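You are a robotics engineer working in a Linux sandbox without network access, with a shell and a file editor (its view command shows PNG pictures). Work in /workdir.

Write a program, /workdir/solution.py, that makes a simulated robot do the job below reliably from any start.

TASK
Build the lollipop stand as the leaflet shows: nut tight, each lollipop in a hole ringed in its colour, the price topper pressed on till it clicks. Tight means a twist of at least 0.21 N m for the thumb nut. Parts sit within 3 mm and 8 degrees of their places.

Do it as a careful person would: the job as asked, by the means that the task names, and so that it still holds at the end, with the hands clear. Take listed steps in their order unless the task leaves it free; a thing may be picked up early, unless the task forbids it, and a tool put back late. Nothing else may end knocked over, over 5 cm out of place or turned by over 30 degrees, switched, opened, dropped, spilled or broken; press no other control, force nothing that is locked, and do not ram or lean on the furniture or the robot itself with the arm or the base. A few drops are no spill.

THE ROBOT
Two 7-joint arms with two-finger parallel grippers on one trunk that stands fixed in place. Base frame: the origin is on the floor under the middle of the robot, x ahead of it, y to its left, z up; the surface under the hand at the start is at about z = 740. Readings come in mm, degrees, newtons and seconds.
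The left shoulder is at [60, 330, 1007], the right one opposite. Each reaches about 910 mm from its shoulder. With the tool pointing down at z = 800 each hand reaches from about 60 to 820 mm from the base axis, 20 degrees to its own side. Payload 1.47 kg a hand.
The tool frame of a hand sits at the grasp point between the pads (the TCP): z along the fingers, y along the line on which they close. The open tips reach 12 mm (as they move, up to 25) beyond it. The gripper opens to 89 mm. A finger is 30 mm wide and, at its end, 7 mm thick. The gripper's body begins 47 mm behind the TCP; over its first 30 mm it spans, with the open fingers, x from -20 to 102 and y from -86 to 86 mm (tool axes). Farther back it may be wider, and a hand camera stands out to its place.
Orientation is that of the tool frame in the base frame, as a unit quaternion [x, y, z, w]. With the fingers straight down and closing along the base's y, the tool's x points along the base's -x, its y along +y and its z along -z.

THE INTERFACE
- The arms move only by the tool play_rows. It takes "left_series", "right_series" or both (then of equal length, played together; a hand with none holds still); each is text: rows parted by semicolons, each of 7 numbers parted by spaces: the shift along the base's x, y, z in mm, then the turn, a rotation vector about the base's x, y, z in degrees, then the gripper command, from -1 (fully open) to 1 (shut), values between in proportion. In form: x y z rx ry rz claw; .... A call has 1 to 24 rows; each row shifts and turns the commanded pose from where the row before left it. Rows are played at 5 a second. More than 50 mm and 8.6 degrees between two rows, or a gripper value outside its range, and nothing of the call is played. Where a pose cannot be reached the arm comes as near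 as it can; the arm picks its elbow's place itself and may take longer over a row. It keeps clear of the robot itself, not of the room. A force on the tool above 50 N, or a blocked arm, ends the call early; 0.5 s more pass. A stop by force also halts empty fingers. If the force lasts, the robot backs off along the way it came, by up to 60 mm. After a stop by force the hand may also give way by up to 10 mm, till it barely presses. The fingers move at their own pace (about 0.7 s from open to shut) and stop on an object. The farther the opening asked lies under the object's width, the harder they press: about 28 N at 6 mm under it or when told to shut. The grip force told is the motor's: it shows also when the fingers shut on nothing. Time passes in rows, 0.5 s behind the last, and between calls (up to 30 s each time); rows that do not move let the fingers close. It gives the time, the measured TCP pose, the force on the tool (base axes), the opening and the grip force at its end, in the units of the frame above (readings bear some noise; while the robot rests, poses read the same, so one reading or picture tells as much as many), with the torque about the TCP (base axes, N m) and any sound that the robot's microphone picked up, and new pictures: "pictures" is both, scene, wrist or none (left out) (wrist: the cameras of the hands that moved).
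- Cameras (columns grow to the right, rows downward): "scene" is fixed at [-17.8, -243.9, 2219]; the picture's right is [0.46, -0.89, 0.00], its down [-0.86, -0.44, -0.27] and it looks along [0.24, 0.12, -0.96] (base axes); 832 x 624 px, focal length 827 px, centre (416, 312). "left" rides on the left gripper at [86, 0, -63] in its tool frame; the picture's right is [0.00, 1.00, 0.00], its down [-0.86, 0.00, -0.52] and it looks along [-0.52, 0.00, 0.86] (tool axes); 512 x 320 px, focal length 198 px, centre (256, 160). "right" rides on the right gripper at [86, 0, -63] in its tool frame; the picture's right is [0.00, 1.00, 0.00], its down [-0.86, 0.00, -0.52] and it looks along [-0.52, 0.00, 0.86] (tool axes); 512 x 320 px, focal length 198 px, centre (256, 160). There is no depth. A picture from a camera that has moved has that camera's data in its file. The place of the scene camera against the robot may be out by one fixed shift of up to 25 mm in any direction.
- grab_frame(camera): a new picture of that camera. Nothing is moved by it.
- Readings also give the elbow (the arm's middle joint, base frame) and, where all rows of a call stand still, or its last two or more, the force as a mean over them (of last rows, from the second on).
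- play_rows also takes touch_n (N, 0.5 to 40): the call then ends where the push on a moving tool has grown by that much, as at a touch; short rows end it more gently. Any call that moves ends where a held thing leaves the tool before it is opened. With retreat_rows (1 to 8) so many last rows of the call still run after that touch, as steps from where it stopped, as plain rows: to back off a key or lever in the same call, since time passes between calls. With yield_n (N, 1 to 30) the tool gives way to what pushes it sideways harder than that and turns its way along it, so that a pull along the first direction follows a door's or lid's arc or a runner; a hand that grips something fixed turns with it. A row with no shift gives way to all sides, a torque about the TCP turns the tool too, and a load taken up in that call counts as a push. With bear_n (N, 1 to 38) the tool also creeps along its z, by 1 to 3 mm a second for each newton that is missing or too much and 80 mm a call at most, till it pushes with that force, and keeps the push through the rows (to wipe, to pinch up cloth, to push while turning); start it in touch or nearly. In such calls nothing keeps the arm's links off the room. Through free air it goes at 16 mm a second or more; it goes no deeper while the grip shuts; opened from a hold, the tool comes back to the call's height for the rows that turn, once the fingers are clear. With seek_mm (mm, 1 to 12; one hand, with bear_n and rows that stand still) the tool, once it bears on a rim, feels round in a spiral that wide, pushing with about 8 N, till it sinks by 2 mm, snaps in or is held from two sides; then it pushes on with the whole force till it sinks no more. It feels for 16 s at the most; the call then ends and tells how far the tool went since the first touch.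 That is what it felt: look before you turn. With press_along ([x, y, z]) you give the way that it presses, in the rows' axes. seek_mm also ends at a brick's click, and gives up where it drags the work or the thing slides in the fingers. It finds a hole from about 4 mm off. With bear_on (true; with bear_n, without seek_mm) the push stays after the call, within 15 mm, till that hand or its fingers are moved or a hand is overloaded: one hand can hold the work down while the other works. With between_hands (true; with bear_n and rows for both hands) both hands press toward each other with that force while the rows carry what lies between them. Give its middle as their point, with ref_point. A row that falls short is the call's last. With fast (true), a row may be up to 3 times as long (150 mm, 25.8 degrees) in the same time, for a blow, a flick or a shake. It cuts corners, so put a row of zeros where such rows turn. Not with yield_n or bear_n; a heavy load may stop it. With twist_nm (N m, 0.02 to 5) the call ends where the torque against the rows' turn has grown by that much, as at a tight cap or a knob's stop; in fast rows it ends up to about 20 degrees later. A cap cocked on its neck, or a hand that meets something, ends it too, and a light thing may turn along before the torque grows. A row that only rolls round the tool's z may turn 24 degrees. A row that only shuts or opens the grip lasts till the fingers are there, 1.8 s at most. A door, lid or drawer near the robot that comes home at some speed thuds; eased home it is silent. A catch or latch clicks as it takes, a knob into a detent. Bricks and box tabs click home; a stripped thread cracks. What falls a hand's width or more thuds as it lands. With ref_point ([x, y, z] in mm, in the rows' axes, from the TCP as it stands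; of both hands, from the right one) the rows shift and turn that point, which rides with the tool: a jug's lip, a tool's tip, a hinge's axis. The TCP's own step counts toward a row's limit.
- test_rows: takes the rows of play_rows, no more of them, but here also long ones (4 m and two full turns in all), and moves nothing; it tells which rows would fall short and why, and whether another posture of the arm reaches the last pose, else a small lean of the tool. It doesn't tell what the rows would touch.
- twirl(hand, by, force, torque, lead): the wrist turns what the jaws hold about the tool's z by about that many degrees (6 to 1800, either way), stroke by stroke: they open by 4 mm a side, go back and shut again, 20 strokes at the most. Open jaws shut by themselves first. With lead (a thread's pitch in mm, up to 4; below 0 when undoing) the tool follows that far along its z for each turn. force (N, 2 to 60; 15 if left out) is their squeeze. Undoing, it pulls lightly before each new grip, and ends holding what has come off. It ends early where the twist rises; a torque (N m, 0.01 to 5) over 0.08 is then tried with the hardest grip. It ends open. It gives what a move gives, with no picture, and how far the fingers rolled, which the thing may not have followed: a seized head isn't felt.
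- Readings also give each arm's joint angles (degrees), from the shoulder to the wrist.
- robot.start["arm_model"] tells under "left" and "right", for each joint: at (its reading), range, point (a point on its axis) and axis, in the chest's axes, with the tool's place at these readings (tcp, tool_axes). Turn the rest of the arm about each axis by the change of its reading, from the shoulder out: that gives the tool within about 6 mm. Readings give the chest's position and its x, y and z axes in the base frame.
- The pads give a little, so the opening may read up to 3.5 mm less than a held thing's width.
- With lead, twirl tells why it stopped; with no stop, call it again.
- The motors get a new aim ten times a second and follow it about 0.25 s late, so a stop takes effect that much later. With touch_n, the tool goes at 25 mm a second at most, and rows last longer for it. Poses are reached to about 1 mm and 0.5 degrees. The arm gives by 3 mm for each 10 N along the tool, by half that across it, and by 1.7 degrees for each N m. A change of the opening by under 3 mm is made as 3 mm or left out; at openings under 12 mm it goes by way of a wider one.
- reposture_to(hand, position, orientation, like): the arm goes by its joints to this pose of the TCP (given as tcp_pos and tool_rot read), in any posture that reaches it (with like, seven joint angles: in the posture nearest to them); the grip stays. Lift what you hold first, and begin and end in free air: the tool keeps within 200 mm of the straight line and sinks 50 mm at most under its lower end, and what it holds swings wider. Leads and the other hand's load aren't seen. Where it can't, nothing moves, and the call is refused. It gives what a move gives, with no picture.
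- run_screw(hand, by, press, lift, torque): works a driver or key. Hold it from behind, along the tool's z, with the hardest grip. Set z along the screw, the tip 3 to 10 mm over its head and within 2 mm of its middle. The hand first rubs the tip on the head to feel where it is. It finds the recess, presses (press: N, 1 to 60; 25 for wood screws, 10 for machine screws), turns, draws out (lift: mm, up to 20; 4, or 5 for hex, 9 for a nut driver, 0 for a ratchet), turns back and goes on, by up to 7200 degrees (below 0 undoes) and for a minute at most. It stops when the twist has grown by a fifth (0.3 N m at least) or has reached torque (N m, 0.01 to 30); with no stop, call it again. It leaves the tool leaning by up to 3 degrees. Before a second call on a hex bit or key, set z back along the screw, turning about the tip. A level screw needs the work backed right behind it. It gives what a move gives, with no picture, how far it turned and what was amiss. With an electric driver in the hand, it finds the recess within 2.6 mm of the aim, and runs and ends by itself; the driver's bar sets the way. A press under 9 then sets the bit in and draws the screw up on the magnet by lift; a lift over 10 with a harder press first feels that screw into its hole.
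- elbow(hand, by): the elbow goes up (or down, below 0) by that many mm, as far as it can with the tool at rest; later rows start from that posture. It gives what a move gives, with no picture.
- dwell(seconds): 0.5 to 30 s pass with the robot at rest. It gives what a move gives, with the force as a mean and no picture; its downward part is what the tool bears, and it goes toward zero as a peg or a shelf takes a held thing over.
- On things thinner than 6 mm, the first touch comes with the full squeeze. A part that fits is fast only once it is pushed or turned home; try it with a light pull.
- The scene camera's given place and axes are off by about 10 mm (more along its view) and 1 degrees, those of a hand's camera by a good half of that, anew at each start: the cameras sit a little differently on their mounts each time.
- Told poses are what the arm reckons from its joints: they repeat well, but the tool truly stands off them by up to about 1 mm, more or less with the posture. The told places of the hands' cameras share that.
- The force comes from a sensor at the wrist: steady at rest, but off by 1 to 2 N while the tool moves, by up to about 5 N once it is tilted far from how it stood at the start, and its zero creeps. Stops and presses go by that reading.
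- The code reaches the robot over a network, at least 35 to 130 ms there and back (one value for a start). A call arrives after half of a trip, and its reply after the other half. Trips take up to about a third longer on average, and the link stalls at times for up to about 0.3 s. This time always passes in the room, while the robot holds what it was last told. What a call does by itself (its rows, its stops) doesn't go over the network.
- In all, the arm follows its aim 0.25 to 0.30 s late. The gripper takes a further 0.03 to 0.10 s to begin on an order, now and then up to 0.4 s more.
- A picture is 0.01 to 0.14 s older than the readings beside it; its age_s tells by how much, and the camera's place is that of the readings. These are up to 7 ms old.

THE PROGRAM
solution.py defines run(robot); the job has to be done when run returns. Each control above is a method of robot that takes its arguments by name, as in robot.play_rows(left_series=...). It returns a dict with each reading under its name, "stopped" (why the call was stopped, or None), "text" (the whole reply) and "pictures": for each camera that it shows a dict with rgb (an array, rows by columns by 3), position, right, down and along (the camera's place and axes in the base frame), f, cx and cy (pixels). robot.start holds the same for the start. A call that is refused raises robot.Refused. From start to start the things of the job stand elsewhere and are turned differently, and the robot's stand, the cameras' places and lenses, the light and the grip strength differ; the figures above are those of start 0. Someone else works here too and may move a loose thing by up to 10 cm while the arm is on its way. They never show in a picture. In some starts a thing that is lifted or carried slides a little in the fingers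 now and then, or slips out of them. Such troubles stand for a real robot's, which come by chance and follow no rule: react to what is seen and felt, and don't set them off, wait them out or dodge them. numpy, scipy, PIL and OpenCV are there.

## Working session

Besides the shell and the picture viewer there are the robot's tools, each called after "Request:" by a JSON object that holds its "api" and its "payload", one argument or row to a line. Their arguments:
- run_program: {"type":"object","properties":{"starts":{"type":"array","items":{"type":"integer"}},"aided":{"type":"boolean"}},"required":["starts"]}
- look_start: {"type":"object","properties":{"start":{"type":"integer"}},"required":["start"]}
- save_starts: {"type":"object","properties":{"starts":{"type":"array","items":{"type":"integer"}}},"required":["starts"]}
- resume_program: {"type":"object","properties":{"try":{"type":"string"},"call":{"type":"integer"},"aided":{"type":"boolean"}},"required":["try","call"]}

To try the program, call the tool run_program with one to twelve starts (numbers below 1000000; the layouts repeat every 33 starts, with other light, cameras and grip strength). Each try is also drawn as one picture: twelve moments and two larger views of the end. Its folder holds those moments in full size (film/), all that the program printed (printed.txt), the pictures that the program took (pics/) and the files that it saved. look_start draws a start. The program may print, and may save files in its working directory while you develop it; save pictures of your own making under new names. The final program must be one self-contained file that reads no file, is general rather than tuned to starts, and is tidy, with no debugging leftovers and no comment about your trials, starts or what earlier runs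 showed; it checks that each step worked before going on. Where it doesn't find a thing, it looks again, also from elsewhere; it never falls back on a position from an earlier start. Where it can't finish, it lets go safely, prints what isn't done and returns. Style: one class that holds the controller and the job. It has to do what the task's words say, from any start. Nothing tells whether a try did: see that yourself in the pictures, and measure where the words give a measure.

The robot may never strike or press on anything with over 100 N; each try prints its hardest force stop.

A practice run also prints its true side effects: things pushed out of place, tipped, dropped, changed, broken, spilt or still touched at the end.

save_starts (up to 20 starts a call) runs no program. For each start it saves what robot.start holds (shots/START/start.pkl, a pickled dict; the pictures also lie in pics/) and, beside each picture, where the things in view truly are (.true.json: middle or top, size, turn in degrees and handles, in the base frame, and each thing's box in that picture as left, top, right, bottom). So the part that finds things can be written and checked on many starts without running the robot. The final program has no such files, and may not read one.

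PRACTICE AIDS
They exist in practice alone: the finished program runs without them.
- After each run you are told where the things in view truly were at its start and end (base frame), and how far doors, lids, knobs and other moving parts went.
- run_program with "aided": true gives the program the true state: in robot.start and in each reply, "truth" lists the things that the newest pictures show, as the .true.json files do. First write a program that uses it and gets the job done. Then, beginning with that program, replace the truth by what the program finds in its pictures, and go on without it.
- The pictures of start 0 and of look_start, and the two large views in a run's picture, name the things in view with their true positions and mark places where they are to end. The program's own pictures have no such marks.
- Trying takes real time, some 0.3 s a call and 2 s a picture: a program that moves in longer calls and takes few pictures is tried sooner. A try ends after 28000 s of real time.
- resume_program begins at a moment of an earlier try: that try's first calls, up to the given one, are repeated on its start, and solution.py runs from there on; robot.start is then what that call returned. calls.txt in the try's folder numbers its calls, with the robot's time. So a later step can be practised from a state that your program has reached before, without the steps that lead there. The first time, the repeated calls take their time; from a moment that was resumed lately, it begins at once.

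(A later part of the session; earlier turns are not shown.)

```bash
cd /workdir && cat src/p_job.py
```

```text
    # ------------------------------------------------------------ the column

    def lying(self, kind):
        things = [t for t in self.loose if t.kind == kind]
        if not things:
            raise Setback(f"no {kind} is to be seen")
        return things

    def holes(self, colour):
        """The free holes ringed in a colour: each as its tier's place in the stack and its ring's number."""
        return [(k, n) for k, part in enumerate(self.stack) for n, ring in enumerate(RINGS.get(part.kind, ()))
                if ring[0] == colour and (k, n) not in self.planted]

    def hole_place(self, hole):
        part = self.stack[hole[0]]
        return part.place + part.rot @ RINGS[part.kind][hole[1]][1]

    def finished_solid(self):
        """The stand as it will be."""
        foot = self.stack[0]
        parts = [make_thing(kind, foot.place + seat * UP, foot.rot) for kind, seat, _ in COLUMN]
        return solid_of([foot, *parts, *(make_thing(colour, p.place + p.rot @ at + (STICK - HOLE_DEPTH) * UP, DOWN)
                                         for p in parts for colour, at in RINGS.get(p.kind, ()))])

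    def crowding(self):
        """The loose parts that the finished stand would cover or keep the hands from."""
        axis, stand = self.stack[0].place, self.finished_solid()
        for thing in self.loose:
            near = norm(solid_of([thing])[:, :2] - axis[:2]).min()
            if thing.kind in (*COLOURS, "topper", "nut", "collar", "spacer", "small tier") and near < 190:
                fixed = solid_of([t for t in self.loose if t.kind in ("block", "peg block", "leaflet")])
                grasp = best_grasp(self.arms, all_grasps(thing), np.r_[stand, fixed], limit=4)
                if near < 104 or grasp is None:
                    yield thing

    def make_room(self):
        """Moves aside what lies too near the foot, while the hands can still get at it."""
        for thing in list(self.crowding()):
            if best_grasp(self.arms, all_grasps(thing), self.solid(thing)) is not None:
                self.relocate(thing, HANDS if thing.kind in LYING else ["left"])

    def plan_threading(self, kind, seat, leans):
        """The best part of a kind, with a grasp that brings it onto the post; and the hands that reach the post."""
        foot, yaws = self.stack[0], np.arange(0, 360, 10)
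        solid = solid_of(self.loose + self.stack[1:]) if leans[0] else self.solid()
        costs = {(h, lean): delivery_costs(self.arms[h], [upright_grip(kind, foot.place + seat * UP, yaw, lean) for yaw in yaws],
                                           50, solid, POST_TOP + 15 - seat) + 0.5 * (h not in self.sighted)
                 for h in HANDS for lean in leans}

        def sequel_for(thing):
            def sequel(hand, grasp):
                spins = yaws - grasp.yaw
                if kind in RINGS:
                    spins = azimuth(foot.rot[:, 0]) - azimuth(thing.rot[:, 0]) + np.arange(0, 360, 90)
                dear = costs[hand, grasp.lean][np.round((grasp.yaw + spins) / 10).astype(int) % len(yaws)]
                dear = dear + np.abs(wrap(spins)) / 300
                return dear.min(), spins[dear.argmin()]
            return sequel
        plans = [(best_grasp(self.arms, upright_grasps(t, leans), self.solid(t), sequel_for(t)), t) for t in self.lying(kind)]
        able = [h for h in HANDS if any(np.isfinite(costs[h, lean]).any() for lean in leans)]
        return *min(plans, key=lambda plan: plan[0].cost if plan[0] else np.inf), able

    def thread(self, kind, seat, leans):
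        """Brings a part down the post onto its seat."""
        self.sight_stand("left")
        if kind == "large tier":
            self.make_room()
        for _ in range(3):
            grasp, thing, able = self.plan_threading(kind, seat, leans)
            if not able:
                raise Setback("no hand reaches the post")
            if grasp is None:
                self.relocate(thing, able[:1])
            elif grasp.hand not in self.sighted:
                self.sight_stand(grasp.hand)
            else:
                break
        else:
            raise Setback(f"no hand can bring the {kind} to the post")
        hand = grasp.hand
        self.pick(thing, grasp)
        yaw = azimuth(self.carried(hand).rot[:, 0]) + grasp.plan
        if kind in RINGS:
            yaw += wrap(azimuth(self.stack[0].rot[:, 0]) - yaw, 90)
        self.travel(hand, self.on_post(hand, POST_TOP + 15, yaw), look=True)
        self.check_stand(hand)
        self.lower(hand, seat, yaw)
        part = altered(self.carried(hand), place=self.stack[0].place + seat * UP)
        self.stack.append(altered(part, rot=turn(azimuth(part.rot[:, 0]) * UP)))
        if kind == "nut":
            self.held[hand] = None
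            self.screw(hand)
        else:
            self.release(hand, 50)
        self.shift(hand, (TABLE + POST_TOP + 45 - self.aim[hand][0][2]) * UP, step=25, look=True)
        self.check_stand(hand)

    def on_post(self, hand, height, yaw):
        """The tool's pose that holds its part upright on the post's axis."""
        return compose((self.stack[0].place + height * UP, turn(yaw * UP)), inverse(pose_of(self.held[hand])))

    def check_stand(self, hand):
        """Checks the stand's place by a hand's newest picture, as far as its load leaves the stand in sight."""
        view, gauge = self.view(hand), self.gauge()
        if self.held[hand] is not None:
            view = behind(view, [self.carried(hand)])
        seen = fit([altered(gauge, views=[view])], (8, 4, 2, 1.5))
        if seen.sighted >= 40 and (seen.support < 0.3 or norm(seen.place - gauge.place) > 5):
            raise Setback("the stand is not where it was")

    def lower(self, hand, seat, yaw):
        """Lowers a held part over the stud and along the post till it bears on its seat."""
        held, twists, stalls = self.held[hand], [7, -7, 14, -14, 22, -22, 30, -30, 38, -38, 45], 0
        end = seat + 7 * (held.kind == "nut")
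        self.settle(hand, self.on_post(hand, POST_TOP + 3, yaw), held.place)
        while stalls < 3:
            height = self.height(hand)
            if height < end - 9:
                raise Setback(f"the {held.kind} met no seat")
            goal, step = next((goal, step) for goal, step in ((POST_TOP - 8, 2), (max(TAPER[1], end + 6), 5),
                                                              (max(TAPER[0], end + 6), 3), (end + 6, 5), (end - 12, 2))
                              if goal < height - 2)
            if not self.shift(hand, (goal - height) * UP, step=step, touch_n=4):
                continue
            height = self.height(hand)
            if height < end + 2.5:
                return
            self.move(hand, rest=3, bear_n=5, seek_mm=4 + 3 * stalls if height > POST_TOP - 6 else 2, press_along=[0, 0, -1])
            if self.height(hand) < height - 2:
                stalls = 0
            elif height < min(end + 12, POST_TOP - 8):
                return
            elif held.kind in RINGS and TAPER[0] < height < TAPER[1] and twists:
                self.shift(hand, (TAPER[1] - height) * UP, step=5)
                self.settle(hand, self.on_post(hand, TAPER[1], yaw + twists.pop(0)), held.place)
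            else:
                stalls += 1
        raise Setback(f"the {held.kind} does not go down the post")

    def height(self, hand):
        """How high over the table a hand has its load."""
        self.check_load(hand)
        return self.carried(hand).place[2] - TABLE

    def screw(self, hand):
        """Turns the nut between the fingers down the thread till it is tight."""
        for _ in range(6):
            stopped = self.call("twirl", hand=hand, by=1080, force=20, torque=TIGHT, lead=PITCH)["stopped"]
            self.aim[hand], self.gap[hand] = self.pose(hand), self.opening(hand)
            if stopped and "torque asked for" in stopped:
                self.tight = True
                return
        raise Setback("the nut does not come tight")

    # --------------------------------------------------------- the lollipops

    def plan_passing(self, kind, targets):
        """The best thing of a kind, with a grasp from which the other hand can stand it at one of the targets.

        The targets are places for the thing, by a key each."""
        solid, ends = self.solid(), {}
        yaws = np.arange(0, 360, 15) if kind in COLOURS else azimuth(self.gauge().rot[:, 0]) + np.arange(0, 360, 90)
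        for hand in HANDS:
            for lean in (0, -10, -20):
                options = [(key, (place - rot @ axial_grip(kind, lean)[0], rot))
                           for key, place in targets.items() for rot in (tool_axes(yaw, lean) for yaw in yaws)]
                costs = delivery_costs(self.arms[hand], [pose for _, pose in options], 36, solid, 50)
                if kind in COLOURS:
                    mouths = np.array([self.hole_place(hole) for hole, _ in options])
                    costs += blindness([raised(pose, HOLE_DEPTH + 8) for _, pose in options], mouths, solid)
                ends[hand, lean] = costs.min() + abs(lean + 5) / 15 + 0.5 * (hand not in self.sighted), options[costs.argmin()]

        def sequel_for(thing):
            def sequel(hand, grasp):
                giving, best = compose(inverse(pose_of(thing)), grasp.pose), (np.inf, None)
                for lean in (0, -10, -20):
                    cost, (key, pose) = ends[OTHER[hand], lean]
                    for taking in taking_poses(kind, giving, lean) if cost < best[0] else ():
                        total = cost + tightness(passing_room(giving, grasp.width + 22, taking), 15, 5)
                        best = min(best, (total, (lean, taking, key, pose)), key=lambda entry: entry[0])
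                return best
            return sequel
        best = None, self.lying(kind)[0]
        for thing in self.lying(kind):
            grasp = best_grasp(self.arms, (socket_grasps if kind == "topper" else stick_grasps)(thing), self.solid(thing),
                               sequel_for(thing), best[0].cost if best[0] else np.inf)
            best = (grasp, thing) if grasp else best
        return best

    def fetch(self, kind, targets):
        """Gets a lollipop or the topper into the hand that is to stand it. Gives the hand, the target's key and the pose."""
        for _ in range(3):
            grasp, thing = self.plan_passing(kind, targets())
            if grasp is None:
                self.relocate(thing, HANDS)
            elif OTHER[grasp.hand] not in self.sighted:
                self.sight_stand(OTHER[grasp.hand])
            else:
                lean, taking, key, pose = grasp.plan
                self.pick(thing, grasp)
                self.hand_over(grasp.hand, lean, taking)
                return OTHER[grasp.hand], key, pose
        raise Setback(f"no hand can bring the {kind} to the stand")

    def plant(self, colour):
        """Stands a lollipop in a free hole of its colour."""
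        seated = (STICK - HOLE_DEPTH) * UP
        hand, hole, pose = self.fetch(colour, lambda: {hole: self.hole_place(hole) + seated for hole in self.holes(colour)})
        self.travel(hand, raised(pose, HOLE_DEPTH + 24), look=True)
        toward = unit(pose[1][:, 0] * vec(1, 1, 0))
        for offset in (0, 1.5, -1.5, 3, -3, 0):
            self.aim_stick(hand, self.find_ring(hand, hole), pose[1])
            mouth = self.find_ring(hand, hole)
            if self.insert(hand, mouth + offset * toward, pose[1]):
                break
        else:
            raise self.mishap(hand, pose, f"the {colour} lollipop does not go into its hole")
        self.release(hand, 38)
        self.shift(hand, 45 * UP, step=15, look=True)
        self.planted[hole] = make_thing(colour, mouth + seated, DOWN)
        if not self.stands(hole, [self.view(hand)]):
            raise Setback(f"the {colour} lollipop does not stand in its hole")

    def stands(self, hole, views):
        """Whether the head of the lollipop in a hole is where it belongs, as far as some views show it."""
        lollipop = self.planted[hole]
        head = fit([altered(lollipop, views=views, slack=vec(30, 30, 1, 0.02, 0.02, 0.02))], (12, 8, 4, 2))
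        return head.sighted < 8 or head.support > 0.3 and norm(head.place - lollipop.place) < 14

    def find_ring(self, hand, hole):
        """The place of a hole, by its ring in a hand's newest picture."""
        held = self.held[hand]
        ring = fit([altered(held, place=self.hole_place(hole), rot=np.eye(3), parts=[spot(held.kind, 9.25, 0)],
                            solid=beads(0 * UP), slack=ROUND, views=[self.view(hand)])], (7, 4, 2, 1.5))
        if ring.support < 0.4:
            raise Setback(f"the {held.kind} ring is not where it was")
        return ring.place

    def insert(self, hand, mouth, rot):
        """Lowers the held stick into a hole, and tells whether it bears on the bottom; if not, lifts it again."""
        tip, pose = self.stick_pose(hand, mouth + 5 * UP, rot)
        self.move(hand, raised(pose, 6), step=12)
        self.settle(hand, pose, tip)
        for depth, force in ((6, 2), (HOLE_DEPTH + 7, 4)):
            touched = self.shift(hand, (pose[0][2] - 5 - depth - self.aim[hand][0][2]) * UP, step=2.5, touch_n=force)
            self.check_load(hand)
            depth = pose[0][2] - 5 - self.pose(hand)[0][2]
            if touched:
                break
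        if touched and abs(depth - HOLE_DEPTH) < 4.5:
            return True
        self.shift(hand, (depth + 24) * UP, step=10, look=True)
        return False

    def aim_stick(self, hand, mouth, rot):
        """Holds a lollipop's tip before plain wood beside a hole, where it shows best, and measures how it points."""
        view, held, solid = self.view(hand), self.held[hand], self.solid()
        tip, (_, upright) = self.stick_pose(hand, mouth, rot)
        sight = unit(upright @ (CAMERA - tip))
        spots = mouth + np.concatenate([away * heading(np.arange(0, 360, 20.0)) for away in (18, 24)])
        patch = slab(14, 8, 0, 3)[:, :3] @ turn(azimuth(sight) * UP).T - 3 * unit(sight * vec(1, 1, 0))
        tips = spots + 18 / sight[2] * sight
        poses = [(place - upright @ tip, upright) for place in tips]
        costs = (30 * (1 - shown([view], "wood", spots[:, None] + patch).mean(1)) + norm(tips - mouth) / 15
                 + blindness(poses, tips, solid) + tightness(self.room_along(hand, poses, solid, cKDTree(solid[:, :3]))[0], 10, 4))
        if np.isfinite(costs.min()):
            self.move(hand, poses[costs.argmin()], step=15, look=True)
        view = self.view(hand)
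        views = [in_frame(view, *view.tool)]
        head = fit([altered(held, views=views, slack=vec(2, 0.3, 2, 0.02, 0.02, 0.02))], (6, 3, 2, 1.5)).place
        way, clarity = held_stick(views, head, held.rot[:, 2])
        if clarity > 0.3:
            self.held[hand] = put(held, (head, frame(way, EX)))
        if norm(rot @ self.held[hand].rot[:, 2] + UP) > 0.25:
            raise Setback(f"the {held.kind} lollipop sits askew in the fingers")

    def stick_pose(self, hand, target, rot):
        """A held stick's tip in the tool frame, and the tool's pose, near some axes, that stands it upright at a target."""
        held = self.held[hand]
        tip, rot = held.place + STICK * held.rot[:, 2], swing(rot @ held.rot[:, 2], -UP) @ rot
        return tip, (target - rot @ tip, rot)

    # ------------------------------------------------------------ the topper

    def crown(self):
        """Presses the price topper onto the stud till it clicks."""
        hand, _, pose = self.fetch("topper", lambda: {"stud": self.stack[0].place + STUD * UP})
        self.travel(hand, raised(pose, 45), look=True)
        self.check_stand(hand)
        view, held = self.view(hand), self.held[hand]
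        socket = fit([altered(held, parts=held.parts[:1], views=[in_frame(view, *view.tool)],
                              slack=vec(3, 0.5, 0.02, 0.02, 0.02, 0.02))], (6, 4, 2, 1.5))
        if socket.support < 0.4:
            raise Setback("the topper sits askew in the fingers")
        self.held[hand] = put(held, pose_of(socket))
        self.sounds = ""
        for reach in (4, 7, 10):
            self.settle(hand, (self.stack[0].place + (POST_TOP + 6) * UP - pose[1] @ socket.place, pose[1]), socket.place)
            self.shift(hand, (STUD - POST_TOP - 12) * UP, step=2, touch_n=3)
            self.move(hand, rest=8, bear_n=8, press_along=[0, 0, -1])
            if self.height(hand) > STUD + 5:
                self.move(hand, rest=3, bear_n=8, seek_mm=reach, press_along=[0, 0, -1])
            if self.height(hand) < STUD + 5:
                break
            self.shift(hand, 15 * UP, step=5)
        else:
            raise Setback("the topper does not go onto the stud")
        self.press_home(hand)
        self.stack.append(put(self.held[hand], (self.stack[0].place + STUD * UP, self.carried(hand).rot)))
        self.release(hand, 30)
        self.shift(hand, 60 * UP, step=15)

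    def press_home(self, hand):
        """Presses ever harder on the topper till it snaps; failing that, tries with a light pull whether it is fast."""
        for force in (16, 24, 32, 38, 38):
            if "snap" in self.sounds:
                break
            self.move(hand, rest=10, bear_n=force, press_along=[0, 0, -1])
        height = self.height(hand)
        self.move(hand, rest=6, bear_n=1, press_along=[0, 0, -1])
        if "snap" not in self.sounds:
            self.shift(hand, 8 * UP, step=1, touch_n=3)
            if self.height(hand) > height + 2:
                raise Setback("the topper does not click")
        self.clicked = True

    # --------------------------------------------------------------- the job

    def recover(self):
        """Frees the hands and takes a fresh look at everything."""
        for hand in HANDS:
            if self.held[hand] is None:
                self.grip(hand, max(self.gap[hand], min(self.opening(hand) + 15, 50)))
            if self.aim[hand][0][2] < 1000:
                near = norm(self.aim[hand][0][:2] - self.stack[0].place[:2]) < 130
                self.shift(hand, max((TABLE + POST_TOP + 70 if near else TABLE + 110) - self.aim[hand][0][2], 0) * UP, step=20)
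        for hand in sorted(HANDS, key=lambda h: self.held[h] is not None):
            if self.held[hand] is not None:
                self.lay_down(hand)
            self.park(hand)
        self.survey()

    def persist(self, done, step, *arguments):
        """Works at a step till it is done, starting afresh after each setback."""
        setbacks, troubled = 0, False
        while troubled or not done():
            try:
                if troubled:
                    self.recover()
                    troubled = False
                else:
                    step(*arguments)
            except Setback as setback:
                print(f"Setback: {setback}.")
                setbacks, troubled = setbacks + 1, True
                if setbacks > 6:
                    raise

    def build(self):
        self.persist(lambda: self.stack, self.survey)
        for count, part in enumerate(COLUMN, 2):
            self.persist(lambda: len(self.stack) >= count, self.thread, *part)
        for colour in COLOURS:
            self.persist(lambda: not self.holes(colour), self.plant, colour)
        self.persist(lambda: len(self.stack) > len(COLUMN) + 1, self.crown)
        for hand in HANDS:
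            self.park(hand)


def run(robot):
    StandBuilder(robot).build()
```

```bash
cd /workdir && cat src/m_motion.py src/n_seeing.py
```

```text
# ----------------------------------------------------------------- the job

# The parts in the leaflet's order, each with its seat's height over the table and the tool's leans that clear the post.
COLUMN = (("spacer", 16, (35, 39)), ("large tier", 38, (30, 34)), ("spacer", 80, (22, 28)),
          ("small tier", 102, (0, -12, 12)), ("collar", 140, (0, -10, 10)), ("nut", 149, (0,)))
TAPER = (110, 137)
PITCH, TIGHT = 1.25, 0.3
GAUGES = ("foot", "large tier", "small tier")
# Passes over the table: x, the cameras' yaw, and the left hand's y at each stop; the right hand keeps 600 from it.
SURVEYS = (((470, 235, (100, 290, 480)), (570, 120, (560, 370, 180))),
           ((340, 130, (520, 340, 160)), (450, 200, (60, 240, 420))),
           ((380, 180, (110, 330, 550)), (600, 170, (460, 290, 120))))


class Setback(Exception):
    """A step has failed in a way that a fresh look may mend."""


class StandBuilder:
    """The controller of both arms, and the job."""

    def __init__(self, robot):
        self.robot = robot
        self.state = dict(robot.start)
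        chest, chest_axes = np.array(self.state["chest position"]), np.array(self.state["chest axes"])
        self.arms = {h: arm_from_model(robot.start["arm_model"][h], chest, chest_axes) for h in HANDS}
        self.aim = {h: self.pose(h) for h in HANDS}
        self.gap = dict.fromkeys(HANDS, FULL_GAP)
        self.held = dict.fromkeys(HANDS)
        self.mounts = {h: np.zeros(6) for h in HANDS}
        self.balance = {}
        self.references = []
        self.loose = []
        self.stack = []
        self.planted = {}
        self.sighted = set()
        self.sounds = ""
        self.tight = self.clicked = False

    # ------------------------------------------------------------ controller

    def pose(self, hand):
        return np.array(self.state[f"{hand}_tcp_pos"]), Rotation.from_quat(self.state[f"{hand}_tool_rot"]).as_matrix()

    def force(self, hand):
        return np.array(self.state[f"{hand}_ft_force"])

    def opening(self, hand):
        return self.state[f"{hand}_finger_gap"]

    def call(self, control, **options):
        reply = getattr(self.robot, control)(**options)
        self.state.update(reply)
        self.sounds += "".join(line for line in reply["text"].split("\n") if line.startswith("heard"))
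        return reply

    def steps(self, hand, path, step, sweep):
        """Cuts a path of poses into steps of at most step mm and sweep degrees; gives the pose after each."""
        poses = [self.aim[hand]]
        for place, rot in path:
            start, start_rot = poses[-1]
            spin = rotvec(rot @ start_rot.T)
            count = max(1, int(np.ceil(max(norm(place - start) / step, norm(spin) / sweep))))
            poses += [(start + s * (place - start), turn(s * spin) @ start_rot) for s in np.arange(1, count + 1) / count]
        return poses[1:]

    def rows(self, hand, poses):
        claw = 1 - 2 * self.gap[hand] / FULL_GAP
        rows = [np.r_[b[0] - a[0], rotvec(b[1] @ a[1].T), claw] for a, b in zip([self.aim[hand], *poses], poses)]
        return "; ".join(" ".join(f"{value:.4f}" for value in row) for row in rows)

    def play(self, paths, step=48.0, sweep=8.4, rest=0, look=False, **options):
        """Plays a path of poses for each hand named. Gives why it was stopped, if it was."""
        series = {h: self.steps(h, path, step, sweep) for h, path in paths.items()}
        length = max(len(poses) for poses in series.values()) + max(rest, look)
        for first in range(0, length, 24):
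            part = {h: (poses + poses[-1:] * length)[first:min(first + 24, length)] for h, poses in series.items()}
            texts = {f"{h}_series": self.rows(h, poses) for h, poses in part.items()}
            pictures = "wrist" if look and first + 24 >= length else "none"
            stopped = self.call("play_rows", pictures=pictures, **texts, **options)["stopped"]
            for hand, poses in part.items():
                self.aim[hand] = self.commanded(hand, poses, stopped, options)
            if stopped or any(norm(self.aim[h][0] - poses[-1][0]) > 1 for h, poses in part.items()):
                break
        return stopped

    def commanded(self, hand, poses, stopped, options):
        """The pose that the next rows will start from."""
        place, rot = self.pose(hand)
        if "bear_n" in options or stopped and "on the row's line" not in stopped:
            return place, rot
        if stopped:
            start, way = self.aim[hand][0], unit(poses[-1][0] - self.aim[hand][0])
            return start + way * ((place - start) @ way), min(poses, key=lambda pose: norm(pose[0] - place))[1]
        return (place, rot) if "out of reach" in self.state["text"] or not self.stands_at(hand, poses[-1]) else poses[-1]

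    def stands_at(self, hand, pose):
        place, rot = self.pose(hand)
        return norm(place - pose[0]) < 6 and norm(rotvec(rot @ pose[1].T)) < 4

    def move(self, hand, pose=None, **options):
        """Moves a hand in a straight line."""
        return self.play({hand: [pose or self.aim[hand]]}, **options)

    def shift(self, hand, by, **options):
        return self.move(hand, (self.aim[hand][0] + by, self.aim[hand][1]), **options)

    def grip(self, hand, gap, **options):
        """Drives the fingers to an opening, and waits for them."""
        self.gap[hand] = float(np.clip(gap, 0, FULL_GAP))
        self.move(hand, **options)

    def settle(self, hand, pose, point=0 * UP):
        """Moves a hand to a pose, and corrects it till a point of the tool truly stands plumb with its place."""
        self.move(hand, pose, step=12, rest=1)
        for _ in range(2):
            error = (compose(pose, (point, np.eye(3)))[0] - compose(self.pose(hand), (point, np.eye(3)))[0]) * vec(1, 1, 0)
            if norm(error) < 0.7:
                break
            self.shift(hand, 0.65 * error, rest=1)

    def route(self, hand, pose, height=0.0, insets=(0, 0), bulge=0.0):
        """A path to a pose that turns the wrist the way round which its joints allow.

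        It keeps to a height but for a share of its length at each end, and bulges toward the robot."""
        (start, start_rot), (place, rot) = self.aim[hand], pose
        arm, now = self.arms[hand], np.array(self.state[f"{hand}_joint angles"])
        between = forward(arm, np.radians(np.linspace(now, postures(arm, place, rot)[0][0], 12)))[1]
        yaws = np.unwrap([split_rotation(r)[1] for r in [start_rot, *between, rot]], period=360)
        first, last = np.r_[split_rotation(start_rot)[0], yaws[0]], np.r_[split_rotation(rot)[0], yaws[-1]]
        count = int(np.ceil(max((norm(place - start) + 2 * bulge) / 45, norm(last - first) / 8, 1 + 3 * any(insets))))
        path = []
        for s in np.linspace(0, 1, count + 1):
            point, angles = start + s * (place - start) - bulge * np.sin(np.pi * s) * EX, first + s * (last - first)
            point[2] += max(height - point[2], 0) * min([1] + [way / inset for way, inset in zip((s, 1 - s), insets) if inset])
            path.append((point, turn(angles[:3]) @ tool_axes(angles[3])))
        return path[int(path[0][0][2] < start[2] + 0.5):] + [pose] * int(path[-1][0][2] > place[2] + 0.5)

    def room_along(self, hand, poses, solid, tree):
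        """The room that a hand, its arm and its load have at each of some poses; and which poses are out of reach."""
        joints, costs = postures(self.arms[hand], *(np.array(part) for part in zip(*poses)))
        gaps = {self.gap[hand], self.opening(hand)} if self.held[hand] is None else {self.opening(hand)}
        room = np.array([min(clearance(pose, gap, solid) for gap in gaps) for pose in poses])
        if self.held[hand] is not None:
            load = solid_of([self.held[hand]])
            load = load[::len(load) // 150 + 1]
            for k, pose in enumerate(poses):
                body = placed(load, *pose)
                away, nearest = tree.query(body[:, :3])
                room[k] = min(room[k], (np.minimum(away - solid[nearest, 3], body[:, 2] - TABLE) - body[:, 3]).min())
        able = np.isfinite(costs)
        return np.minimum(room, np.where(able, arm_clearance(self.arms[hand], joints, solid), np.inf)), ~able

    def in_reach(self, hand, path):
        """Asks the robot whether an arm can follow a path from where it stands."""
        poses = self.steps(hand, path, 48, 8.4)
        poses = [poses[k] for k in np.unique(np.linspace(0, len(poses) - 1, 24).round().astype(int))]
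        return "fall short" not in self.call("test_rows", **{f"{hand}_series": self.rows(hand, poses)})["text"]

    def free_way(self, hand, pose):
        """The lowest path to a pose that is free and in reach, or None."""
        other = OTHER[hand]
        solid = np.r_[self.solid(), gripper_solid(self.pose(other), self.opening(other)),
                      solid_of([self.carried(other)] if self.held[other] is not None else [])]
        tree = cKDTree(solid[:, :3])
        wanted = min(18, self.room_along(hand, [self.aim[hand], pose], solid, tree)[0].min() - 1)
        low = min(self.aim[hand][0][2], pose[0][2])
        ways = [()] + [(height, insets, bulge) for bulge in (0, 110) for height in range(880, 1200, 55) if height > low
                       for insets in ((0.3, 0.3), (0, 0), (0, 0.6), (0.6, 0))]
        best, limit = None, np.inf
        for rank, way in enumerate(ways):
            if 0.05 * rank >= limit:
                break
            path = self.route(hand, pose, *way)
            room, beyond = self.room_along(hand, self.steps(hand, path, 24, 9), solid, tree)
            cost = 0.05 * rank + 0.3 * beyond.sum() + max(wanted - room.min(), 0) * 0.5
            if cost < limit and room.min() > min(wanted, 3) and self.in_reach(hand, path):
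                best, limit = path, cost
        return best

    def travel(self, hand, pose, **options):
        """Takes a hand to a pose through free air; where its arm cannot get there from here, by way of its parking place."""
        for detour in (self.swivel(hand) > 70 and self.held[hand] is None, True):
            if detour:
                self.park(hand)
            path = self.free_way(hand, pose)
            if path is not None:
                stopped = self.play({hand: path}, **options)
                self.check_load(hand)
                if stopped:
                    raise self.mishap(hand, pose, f"the {hand} hand met something on its way")
                if self.stands_at(hand, pose):
                    return
        raise self.mishap(hand, pose, f"the {hand} hand finds no way to where it is needed")

    def swivel(self, hand):
        return abs(self.state[f"{hand}_joint angles"][2])

    def mishap(self, hand, pose, what):
        """A setback at a pose, which later plans are to shun."""
        self.arms[hand].mishaps.append(pose)
        return Setback(what)

    def park(self, hand):
        """Takes a hand out of the other's way, and straightens its arm's posture."""
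        pose = vec(310, 560 * SIDE[hand], 1040), tool_axes(180 + 35 * SIDE[hand])
        if norm(self.aim[hand][0] - pose[0]) > 10:
            path = self.free_way(hand, pose)
            if path is not None:
                self.play({hand: path})
            if not self.stands_at(hand, pose):
                inward = (self.arms[hand].points[0] - self.aim[hand][0]) * vec(1, 1, 0)
                self.shift(hand, max(1120 - self.aim[hand][0][2], 0) * UP + unit(inward) * max(norm(inward) - 480, 0))
        if self.swivel(hand) > 30 or not self.stands_at(hand, pose):
            self.repose(hand, pose)
        self.check_load(hand)

    def repose(self, hand, pose):
        """Takes an arm by its joints, from high in the air, to a pose with the elbow up."""
        if self.pose(hand)[0][2] < 1030:
            raise Setback(f"the {hand} hand is stuck low over the table")
        try:
            self.call("reposture_to", hand=hand, position=pose[0].tolist(), like=postures(self.arms[hand], *pose)[0][0].tolist(),
                      orientation=Rotation.from_matrix(pose[1]).as_quat().tolist())
        except self.robot.Refused as refusal:
            raise Setback(f"the {hand} arm cannot change its posture") from refusal
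        self.aim[hand] = self.pose(hand)

    # ---------------------------------------------------------------- seeing

    def view(self, hand):
        """A hand camera's newest picture."""
        if hand not in (self.state["pictures"] or {}):
            self.move(hand, look=True)
        view = make_view(self.state["pictures"][hand], hand, self.pose(hand), self.opening(hand), self.mounts[hand])
        if hand in self.balance:
            find_tones(view, self.balance[hand])
        return view

    def built(self):
        return self.stack + list(self.planted.values())

    def solid(self, without=None):
        return solid_of([t for t in self.loose + self.built() if t is not without])

    def carried(self, hand):
        """What a hand holds, where it is now."""
        return put(self.held[hand], compose(self.pose(hand), pose_of(self.held[hand])))

    def gauge(self):
        """The topmost part of the stand that shows well where the stand is."""
        return [t for t in self.stack if t.kind in GAUGES][-1]

    def follow(self, part, seen):
        """Moves all that is built along with one of its parts."""
        spin = seen.rot @ part.rot.T if norm(rotvec(seen.rot @ part.rot.T)) > 3 else np.eye(3)
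        start, end = part.place * vec(1, 1, 0), seen.place * vec(1, 1, 0)
        for thing in self.built():
            thing.place, thing.rot = end + spin @ (thing.place - start), spin @ thing.rot
        part.rot = seen.rot

    def find_stand(self, views, region):
        """Finds the stand again, wherever in a region it has got to. Gives how far that is from where it was."""
        gauge = self.gauge()
        level, was = gauge.place[2], gauge.place
        tried = [examine(views, gauge.kind, place, yaw, level=level)
                 for place, yaw in [(was, 0)] + candidates(blanked(views, self.stack[1:-1]), gauge.kind, region, 2, level)]
        seen = max(tried, key=lambda t: t.support)
        if credibility(seen) < 0.5:
            raise Setback("the stand is not to be seen")
        spin = wrap(azimuth(seen.rot[:, 0]) - azimuth(gauge.rot[:, 0]), 90) if gauge.kind in RINGS else 0
        self.follow(gauge, altered(seen, rot=turn(spin * UP) @ gauge.rot))
        return norm(gauge.place - was)

    def scan(self, passes):
        """Pictures of the table from above, taken with both hands."""
        views, solid = [], self.solid()
        self.gap = dict.fromkeys(HANDS, FULL_GAP)
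        for x, yaw, stops in passes:
            for y in stops:
                height = 1010 + 50 * (len(self.stack) > len(COLUMN) + 1)
                poses = {h: (vec(x, y - 300 + 300 * SIDE[h], height), tool_axes(yaw, -31)) for h in HANDS}
                if min(clearance(pose, FULL_GAP, solid) for pose in poses.values()) > 25:
                    self.play({h: self.route(h, poses[h], height) for h in HANDS}, look=True)
                    views += [self.view(h) for h in HANDS]
        return views

    def calibrate(self, views):
        """Learns each camera's colour cast and mounting from the first pictures of the table."""
        for hand in HANDS:
            self.balance[hand] = table_colour([v for v in views if v.hand == hand])
        for view in views:
            find_tones(view, self.balance[view.hand])
        marks = [altered(t, views=views) for t in detect(views, ("foot", "large tier", "block"), WHOLE_TABLE, rough=True)]
        fit(marks, (14, 8, 5, 3, 2), self.mounts)
        self.references = detect(views, [k for k in SEARCH if k not in COLOURS], WHOLE_TABLE)
        self.references = [t for t in self.references if t.kind not in ("leaflet", "topper", "peg block")]
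        fit(self.references, (3, 2), self.mounts)

    def missing(self):
        known = [t.kind for t in self.loose + self.built()]
        return [kind for kind, count in COUNTS.items() if known.count(kind) < count]

    def survey(self):
        """Finds everything on the table; while something is missing, looks again from elsewhere."""
        views = []
        for passes in SURVEYS:
            views = views[-12:] + self.scan(passes)
            if not self.balance:
                self.calibrate(views)
            if not self.stack:
                self.stack = detect(views, ["foot"], WHOLE_TABLE)
            elif self.find_stand(views, WHOLE_TABLE) > 4:
                self.sighted.clear()
            known = self.loose if passes is not SURVEYS[0] else []
            self.loose = known + detect(views, [k for k in SEARCH if k != "foot"], WHOLE_TABLE, self.built() + known)
            for thing in self.loose + self.stack:
                thing.views = []
            if not self.missing():
                break

    def look_round(self, hand, target, distance, count):
        """Pictures of a place from several sides."""
        self.park(OTHER[hand])
        self.gap[hand] = FULL_GAP
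        views = []
        for pose in viewpoints(self.arms[hand], target, distance, count, self.solid()):
            self.travel(hand, pose, look=True)
            views.append(self.view(hand))
        return views

    def sight_stand(self, hand):
        """Measures with one hand's camera just where the stand is and how it is turned."""
        for _ in range(3):
            if hand in self.sighted:
                return
            axis = self.stack[0].place
            views = self.look_round(hand, axis + 90 * UP, 215 + 40 * bool(self.planted), 4)
            if self.find_stand(views, (axis[:2] - 150, axis[:2] + 150)) < 15:
                marks = [altered(t, views=views) for t in self.stack if t.kind in GAUGES][-2:]
                fit(self.references + marks, (5, 3, 2, 1.5), self.mounts)
                if credibility(marks[-1]) < 0.8:
                    raise Setback("the stand is not to be seen")
                self.references = self.references[:9] + marks
                self.follow(self.gauge(), marks[-1])
                if marks[-1].kind == "foot":
                    self.stack[0].rot = turn(post_yaw(views, self.stack[0].place) * UP)
                self.sighted.add(hand)
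        if hand not in self.sighted:
            raise Setback("the stand does not stay where it is")
```

```bash
cd /workdir && cat src/o_handling.py src/d_detect.py
```

```text
    # -------------------------------------------------------------- handling

    def check_load(self, hand):
        held = self.held[hand]
        if held is not None and self.opening(hand) < held.width - 3:
            self.held[hand] = None
            raise Setback(f"the {held.kind} has slipped out of the {hand} hand")

    def pinch(self, hand, width, **options):
        """Closes the fingers, and tells whether they have something of this width between them."""
        self.grip(hand, width - 10, **options)
        return width - 2.5 < self.opening(hand) < width + 2.5

    def pick(self, thing, grasp):
        """Takes a thing off the table, with a last look at it on the way down."""
        hand = grasp.hand
        self.park(OTHER[hand])
        self.gap[hand] = grasp.opening
        self.travel(hand, raised(grasp.pose, HOVER), look=True)
        seen = refit(thing, [self.view(hand)])
        if seen is None or norm(seen.place - thing.place) > 8:
            raise Setback(f"the {thing.kind} is not where it was")
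        if norm(seen.place - thing.place) < 2.5:
            seen.place = thing.place
        spin = turn(rotvec(seen.rot @ thing.rot.T) * UP) if thing.kind in LYING else np.eye(3)
        pose = (seen.place - thing.place) * vec(1, 1, 0) + thing.place + spin @ (grasp.pose[0] - thing.place), spin @ grasp.pose[1]
        if descent_room(pose, grasp.opening, grasp.width, self.solid(thing)) < 0:
            pose = grasp.pose
        self.move(hand, raised(pose, 32))
        self.shift(hand, (pose[0] - self.pose(hand)[0]) * vec(0.7, 0.7, 0) + (pose[0][2] - self.aim[hand][0][2]) * UP, step=5, touch_n=5)
        if self.pose(hand)[0][2] > pose[0][2] + 3:
            raise self.mishap(hand, pose, f"the fingers met something on their way to the {thing.kind}")
        if not self.pinch(hand, grasp.width, look=True):
            raise self.mishap(hand, pose, f"the fingers did not close on the {thing.kind}")
        self.loose = [t for t in self.loose if t is not thing]
        self.take(hand, seen, grasp.width)
        self.lift(hand)

    def take(self, hand, thing, width):
        """Notes how a thing sits between the fingers that have just closed on it."""
        place, rot = compose(inverse(self.pose(hand)), pose_of(thing))
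        if thing.kind in LYING and not (thing.kind in COLOURS and width > HEAD):
            rot = swing(rot[:, 2], unit(rot[:, 2] * vec(1, 0, 1))) @ rot
        self.held[hand] = altered(thing, place=place * vec(1, 0, 1), rot=rot, width=width, views=[])

    def lift(self, hand):
        """Lifts what a hand has taken, drawing it out first if it lies under the stand's rim."""
        body, axis = solid_of([self.carried(hand)]), self.stack[0].place
        under = 98 - (norm(body[:, :2] - axis[:2]) - body[:, 3]).min()
        if len(self.stack) > 2 and under > 0 and body[:, 2].min() < TABLE + 30:
            self.shift(hand, 4 * UP)
            self.shift(hand, under * unit((self.aim[hand][0] - axis) * vec(1, 1, 0)), step=10)
        self.shift(hand, 12 * UP, step=6)
        self.shift(hand, (HOVER - 12) * UP, step=25)
        self.check_load(hand)

    def release(self, hand, gap):
        self.held[hand] = None
        self.grip(hand, gap)

    def lay_down(self, hand, users=()):
        """Lays what a hand holds on a free part of the table that the users' hands reach well."""
        held = self.held[hand]
        gap, keep_off = min(held.width + 18, 50), None if held.kind == "foot" else self.stack[0].place
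        pose = free_spot(self.arms, hand, users or [hand], held, self.pose(hand), gap, self.solid(), keep_off)
        if pose is None:
            raise Setback(f"there is no room to lay the {held.kind} down")
        self.travel(hand, raised(pose, HOVER))
        self.move(hand, raised(pose, 14), step=25)
        self.move(hand, raised(pose, -6), step=3, touch_n=2.5)
        self.check_load(hand)
        self.loose.append(at_rest(self.carried(hand)))
        self.release(hand, gap)
        self.shift(hand, HOVER * UP, step=25)

    def relocate(self, thing, users):
        """Moves a thing to where it is easier to take."""
        grasp = best_grasp(self.arms, all_grasps(thing), self.solid(thing))
        if grasp is None:
            raise Setback(f"no hand can take the {thing.kind}")
        self.pick(thing, grasp)
        self.lay_down(grasp.hand, users)

    def hand_over(self, giver, lean, taking):
        """Passes a lollipop or the topper to the other hand, which takes it by its upper end."""
        taker, held = OTHER[giver], self.held[giver]
        giving = meeting(self.arms, giver, held, taking, self.solid())
        if giving is None:
            raise Setback("the hands find no place to meet")
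        self.travel(giver, giving)
        width, opening, standoff = (4.5, 30, 60) if held.kind == "topper" else (2 * HEAD, 45, 45)
        self.gap[taker] = opening
        expected = pose_of(self.carried(giver))
        self.travel(taker, backed(compose(expected, taking), standoff))
        self.play({h: [self.aim[h]] for h in HANDS}, look=True)
        self.check_load(giver)
        slack = vec(3, 3, 5, 3, 3, 5) if held.kind == "topper" else vec(3, 3, 5, 0.02, 0.02, 0.02)
        seen = fit([altered(held, place=0 * UP, rot=np.eye(3), slack=slack,
                            views=[in_frame(self.view(h), *expected) for h in HANDS])], (10, 6, 3, 2))
        if seen.support < 0.3:
            raise Setback(f"the {held.kind} does not sit in the {giver} hand as it should")
        pose = compose(compose(expected, pose_of(seen)), taking)
        self.move(taker, backed(pose, standoff - 10))
        self.shift(taker, pose[0] - self.pose(taker)[0], step=5, touch_n=4)
        if norm(self.pose(taker)[0] - pose[0]) > 4 or not self.pinch(taker, width):
            self.grip(taker, opening)
            self.move(taker, backed(self.aim[taker], standoff))
            raise Setback(f"the {taker} hand did not get hold of the {held.kind}")
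        self.held[taker] = altered(put(held, axial_grip(held.kind, lean)), width=width)
        self.release(giver, held.width + 22)
        self.move(giver, backed(self.aim[giver], 60), step=20)
        self.check_load(taker)
        self.park(giver)


# ---------------------------------------------------------- finding things

WHOLE_TABLE = (vec(140, -740), vec(1040, 860))

# How each kind is searched for: its tone, the heights and outline at which that shows, and the turns to try.
SEARCH = {
    "foot": ("red", [9], polygon(66), [0]),
    "large tier": ("wood", [14], polygon(91), [0]),
    "block": ("wood", [20], oblong(310, 95), range(0, 180, 4)),
    "leaflet": ("pale", [2], oblong(50, 416) + 25 * EX, range(-60, 61, 3)),
    "small tier": ("wood", [14], polygon(55), [0]),
    "peg block": ("wood", [9], oblong(58, 58), range(0, 90, 10)),
    "topper": ("yellow", [5, 16, 28], polygon(26), [0]),
    "spacer": ("red", [16], polygon(14), [0]),
    "nut": ("black", [10], polygon(13), [0]),
    "collar": ("pale", [9], polygon(15), [0]),
    **{colour: (colour, [HEAD, 24, 35], polygon(11), [0]) for colour in COLOURS},
}
COUNTS = {**dict.fromkeys(SEARCH, 1), "spacer": 2, **dict.fromkeys(COLOURS, 4)}


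def blanked(views, things):
    """The views, with the tones of these things wiped out."""
    copies = []
    for view in views:
        tones = {tone: layer.copy() for tone, layer in view.tones.items()}
        for thing in things:
            printed = thing.kind in ("leaflet", "topper")
            for part, points, _ in outline(view, thing):
                for tone in (*COLOURS, "wood", "black", "pale") if printed else (part.tone,):
                    paint_out(tones[tone], view, points, 3)
            if thing.kind in COLOURS:
                paint_out(tones[thing.kind], view, thing.place + drum(7, 10, 24)[:, :3] @ thing.rot.T, 3)
        copies.append(altered(view, tones=tones))
    return copies


def candidates(views, kind, region, count, level=TABLE):
    """The likeliest places and turns of a kind: where its tone fills its outline and the table shows round it."""
    tone, heights, corners, yaws = SEARCH[kind]
    size = norm(corners).max()
    step = 2.5 if size < 45 else 5.0
    half = int((size + 22) / step)
    best, turns, levels = -1.0, 0.0, 0.0
    for height in heights:
        grid = grid_points(*region, step, level + height)
        own, ground = shown(views, tone, grid), shown(views, "table" if tone == "wood" else "ground", grid)
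        for yaw in yaws:
            inside = np.zeros((2 * half + 1, 2 * half + 1), np.uint8)
            pixels = (corners @ turn(yaw * UP).T)[:, 1::-1] / step + half
            cv2.fillConvexPoly(inside, np.round(16 * pixels).astype(np.int32), 1, shift=4)
            away = cv2.distanceTransform(1 - inside, cv2.DIST_L2, 3) * step
            band = np.float32((away > 6) & (away < 18))
            if kind == "leaflet":
                band *= (np.stack(np.indices(band.shape), -1) - half) @ heading(yaw)[:2] * step < 50
            score = (cv2.filter2D(own, -1, inside / np.float32(inside.sum()))
                     * (0.25 + cv2.filter2D(0.75 * ground - 0.25 * own, -1, band / band.sum())))
            better = score > best
            best, turns, levels = np.maximum(score, best), np.where(better, yaw, turns), np.where(better, height, levels)
    found = []
    while len(found) < count and best.max() > 0.15:
        cell = np.unravel_index(best.argmax(), best.shape)
        found.append((vec(*grid[cell][:2], level + levels[cell]), float(turns[cell])))
        best[norm(grid - grid[cell]) < 1.8 * norm(corners).min()] = 0
    return found


def stick_merit(views, colour, head, ways):
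    """How well a white stick, and the wrapper's twist at its root, show along each of some directions from a head."""
    total, count = 0.0, 1e-6
    for view in views:
        if not visible(view, head[None])[0]:
            continue
        points = head + ways[:, None] * np.r_[np.arange(28, 81, 4.0), 89, 93][:, None]
        sight = points - view.place
        aside = unit(np.cross(ways[:, None], sight)) * np.maximum(4.5, 2.6 * norm(sight) / view.f)[..., None]
        middle, left, right = (2 * sample(view.tones["white"], project(view, points + k * aside)) for k in (0, 1, -1))
        seen = visible(view, points)
        ridge = np.clip(middle - 0.6 * np.maximum(left, right) - 0.4 * np.minimum(left, right), -0.1, 0.5) * seen
        ridge = np.minimum(ridge, np.maximum(middle - np.maximum(left, right), 0) * 3)
        twist = sample(view.tones[colour], project(view, head + ways[:, None] * vec(17, 21)[:, None])).mean(1)
        total = total + ridge[:, :-2].sum(1) - np.maximum(ridge[:, -2:], 0).sum(1) + 1.5 * twist
        count += 14
    return total / count + np.zeros(len(ways))


def directions(azimuths, elevations):
    az, el = (v.ravel() for v in np.meshgrid(azimuths, elevations))
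    return heading(az) * np.cos(np.radians(el))[:, None] + UP * np.sin(np.radians(el))[:, None]


def fit_lollipop(thing, reaches=(8, 4, 2, 1.5)):
    """Fits a lying lollipop's head, then finds its stick, which dips under the table's top only beyond its edge."""
    fit([thing], reaches)
    if thing.place[2] < TABLE + HEAD + 4:
        sight = unit(np.mean([unit(thing.place - v.place) for v in thing.views], 0))
        thing.place = thing.place + sight * (TABLE + HEAD - thing.place[2]) / min(sight[2], -0.5)
    ways = directions(np.arange(0, 360, 2.0), RESTING + np.arange(-24, 49, 6))
    for _ in range(2):
        slope, tips = np.degrees(np.arcsin(ways[:, 2])), thing.place + STICK * ways
        beside = tips[:, None] * vec(1, 1, 0) + TABLE * UP + 10 * heading(np.arange(0, 360, 60.0))
        sunk = ramp(TABLE + 1.5 - tips[:, 2], 0, 2) * ramp(shown(thing.views, "ground", beside).mean(1), 0.3, 0.6)
        merit = stick_merit(thing.views, thing.kind, thing.place, ways)
        merit *= (1 - 0.15 * ramp(np.abs(slope - RESTING), 0, 5)) * (1 - 0.5 * sunk)
        best = merit.argmax()
        thing.rot, thing.stick = frame(ways[best], UP), merit[best]
        ways = directions(azimuth(ways[best]) + np.arange(-3, 3.1, 0.5), slope[best] + np.arange(-6, 6.1, 1.5))
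    return thing


def fit_topper(views, near):
    """Tries the topper in all lies round a place where its sign may be, and fits the likeliest."""
    rim = placed(beads(23 * heading(np.arange(0, 360, 45.0))), SIGN * UP, FACING_Y)
    socket = beads(np.r_[8 * heading(np.arange(0, 360, 90.0)) + 7 * UP, [3 * UP, 11 * UP]])
    marks = np.r_[rim, rod(18 * UP, 38 * UP, 0)[::2], socket][:, :3] - SIGN * UP
    rots = np.array([frame(way, np.cross(UP, way)) @ turn(roll * UP)
                     for way in directions(np.arange(0, 360, 8.0), [-20, -7, 7, 20, 35]) for roll in range(0, 180, 30)])
    tries = []
    for shift in (vec(x, y, z) for x in (-7, 0, 7) for y in (-7, 0, 7) for z in (5, 17, 28)):
        sign = vec(near[0], near[1], TABLE) + shift
        points = sign + marks @ rots.transpose(0, 2, 1)
        merit = shown(views, "yellow", points).mean(1) - (points[..., 2].min(1) < TABLE - 6)
        tries.append((merit.max(), sign, rots[merit.argmax()]))
    tries.sort(key=lambda entry: -entry[0])
    fits = [fit([make_thing("topper", sign - SIGN * rot[:, 2], rot, views)], (10, 7, 5, 3, 2)) for _, sign, rot in tries[:4]]
    return max(fits, key=lambda t: t.support)


def examine(views, kind, place, yaw, rough=False, level=TABLE):
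    """Fits a kind at a candidate place."""
    views = [v for v in views if visible(v, place + np.r_[0 * UP[None], SEARCH[kind][2]]).any()]
    if kind == "topper":
        return fit_topper(views, place)
    if kind in COLOURS:
        return fit_lollipop(make_thing(kind, place, views=views))
    place = vec(place[0], place[1], level)
    if kind in RINGS:
        yaws = np.arange(0, 90, 2.0)
        yaw = yaws[sum(shown(views, colour, place + at @ turn(yaws[:, None] * UP).transpose(0, 2, 1))
                       for colour, at in RINGS[kind]).argmax()]
    return fit([make_thing(kind, place, turn(yaw * UP), views)], (14, 8, 5) if rough else (10, 5, 3, 2))


def credibility(thing):
    """Above 1 where a fit is good enough to be believed."""
    return min(thing.support / (0.25 if thing.kind == "leaflet" else 0.4), thing.stick / 0.12)


def detect(views, kinds, region, known=(), rough=False):
    """Things of these kinds that the views show in a region of the table, other than the known ones."""
    found = []
    fresh = blanked(views, known)
    for kind in kinds:
        wanted = COUNTS[kind] - sum(t.kind == kind for t in known)
        kept = []
        for place, yaw in candidates(fresh, kind, region, 1 if rough else wanted + 5) if wanted > 0 else ():
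            thing = examine(views, kind, place, yaw, rough)
            if rough or credibility(thing) > 1 and all(apart(thing, other) for other in [*known, *found, *kept]):
                kept.append(thing)
            if sum(credibility(t) > 1.5 for t in kept) >= wanted:
                break
        kept = sorted(kept, key=credibility, reverse=True)[:max(wanted, 0)]
        found += kept
        fresh = blanked(fresh, kept)
    return found


def apart(thing, other):
    return other.kind == "leaflet" or norm(thing.place - other.place) > 18


def refit(thing, views):
    """A loose thing as new views show it, if it still lies about where it did; else None."""
    level = np.minimum(thing.slack, vec(30, 30, 1, 3, 3, 30))
    trial = altered(thing, views=views, slack=level)
    if thing.kind in COLOURS:
        fit([trial], (5, 3, 2, 1.5))
        way = thing.rot[:, 2]
        ways = directions(azimuth(way) + np.arange(-24, 24.1, 0.5), [np.degrees(np.arcsin(way[2]))])
        merit = stick_merit(views, thing.kind, trial.place, ways)
        trial.rot, trial.stick = frame(ways[merit.argmax()], UP), merit.max()
    else:
        fit([trial], (6, 4, 2, 1.5))
    return altered(trial, slack=thing.slack) if credibility(trial) > 1 else None


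def post_yaw(views, place):
    """The turn of the square post, from where its upright edges show."""
    yaws, offsets = np.arange(0, 90, 0.25), np.arange(-1.5, 1.55, 0.1)
    normals = heading(yaws[:, None] + np.arange(0, 360, 90))
    corners = 5 * (normals + np.roll(normals, 1, 1))
    lateral, merit = np.arange(-12, 12, 0.1), 0.0
    for view in views:
        eye = (view.place - place) * vec(1, 1, 0)
        side = np.cross(UP, unit(eye))
        points = place + lateral[:, None, None] * side + np.linspace(40, 112, 48)[:, None] * UP
        shades = np.log(sample(view.rgb, project(view, points)) + 0.04).reshape(len(lateral), 6, 8, 3).mean(2)
        edges = np.sqrt(norm(shades[6:] - shades[:-6]) + 0.01).mean(1)
        at = corners @ side * norm(eye) / (norm(eye) - corners @ unit(eye))
        inward = np.minimum(at.max(1, keepdims=True) - at, at - at.min(1, keepdims=True))
        facing = normals @ eye > 5
        weight = (inward == 0) + 0.7 * (facing & np.roll(facing, 1, 1)) * ramp(inward, 0.5, 2)
        strength = np.interp(at + offsets[:, None, None], lateral[3:-3], edges) - np.median(edges)
        merit = merit + (strength * weight).sum(2).max(0)
    return yaws[merit.argmax()]


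def held_stick(views, head, expected):
    """The direction of a held lollipop's stick, from views in the tool frame, and how clearly it shows."""
    best, merit = expected, 0.0
    for span, step in ((24, 0.6), (1.2, 0.1)):
        pitch, roll = (v.ravel() for v in np.meshgrid(*[np.arange(-span, span + step / 2, step)] * 2))
        ways = turn(np.c_[roll / 2, pitch, 0 * roll]) @ best
        shaft = head + ways[:, None] * (STICK - vec(2, 4, 6, 9, 12, 16))[:, None]
        merit = -0.5 * norm(ways - expected)
        for view in views:
            side = unit(np.cross(ways, shaft[:, 0] - view.place))
            onward = unit(np.cross(shaft[:, 0] - view.place, side))
            end = head + STICK * ways + 2 * np.cross(ways, side) * np.sign(np.sum(np.cross(ways, side) * onward, 1))[:, None]
            tone = view.tones["stick"]
            flanks = sample(tone, project(view, shaft[..., None, :] + side[:, None, None] * vec(-3.2, -1, 1, 3.2)[:, None]))
            brink = sample(tone, project(view, end[:, None] + onward[:, None] * vec(-2, -1, 1, 2)[:, None]))
            ridge = np.minimum(flanks[..., 1] - flanks[..., 0], flanks[..., 2] - flanks[..., 3]).mean(1)
            drop = brink @ vec(1, 1, -1, -1) / 2
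            merit = merit + np.sqrt(np.maximum(ridge, 0) * np.maximum(drop, 0)) / len(views)
        best = ways[merit.argmax()]
    return best, merit.max()
```

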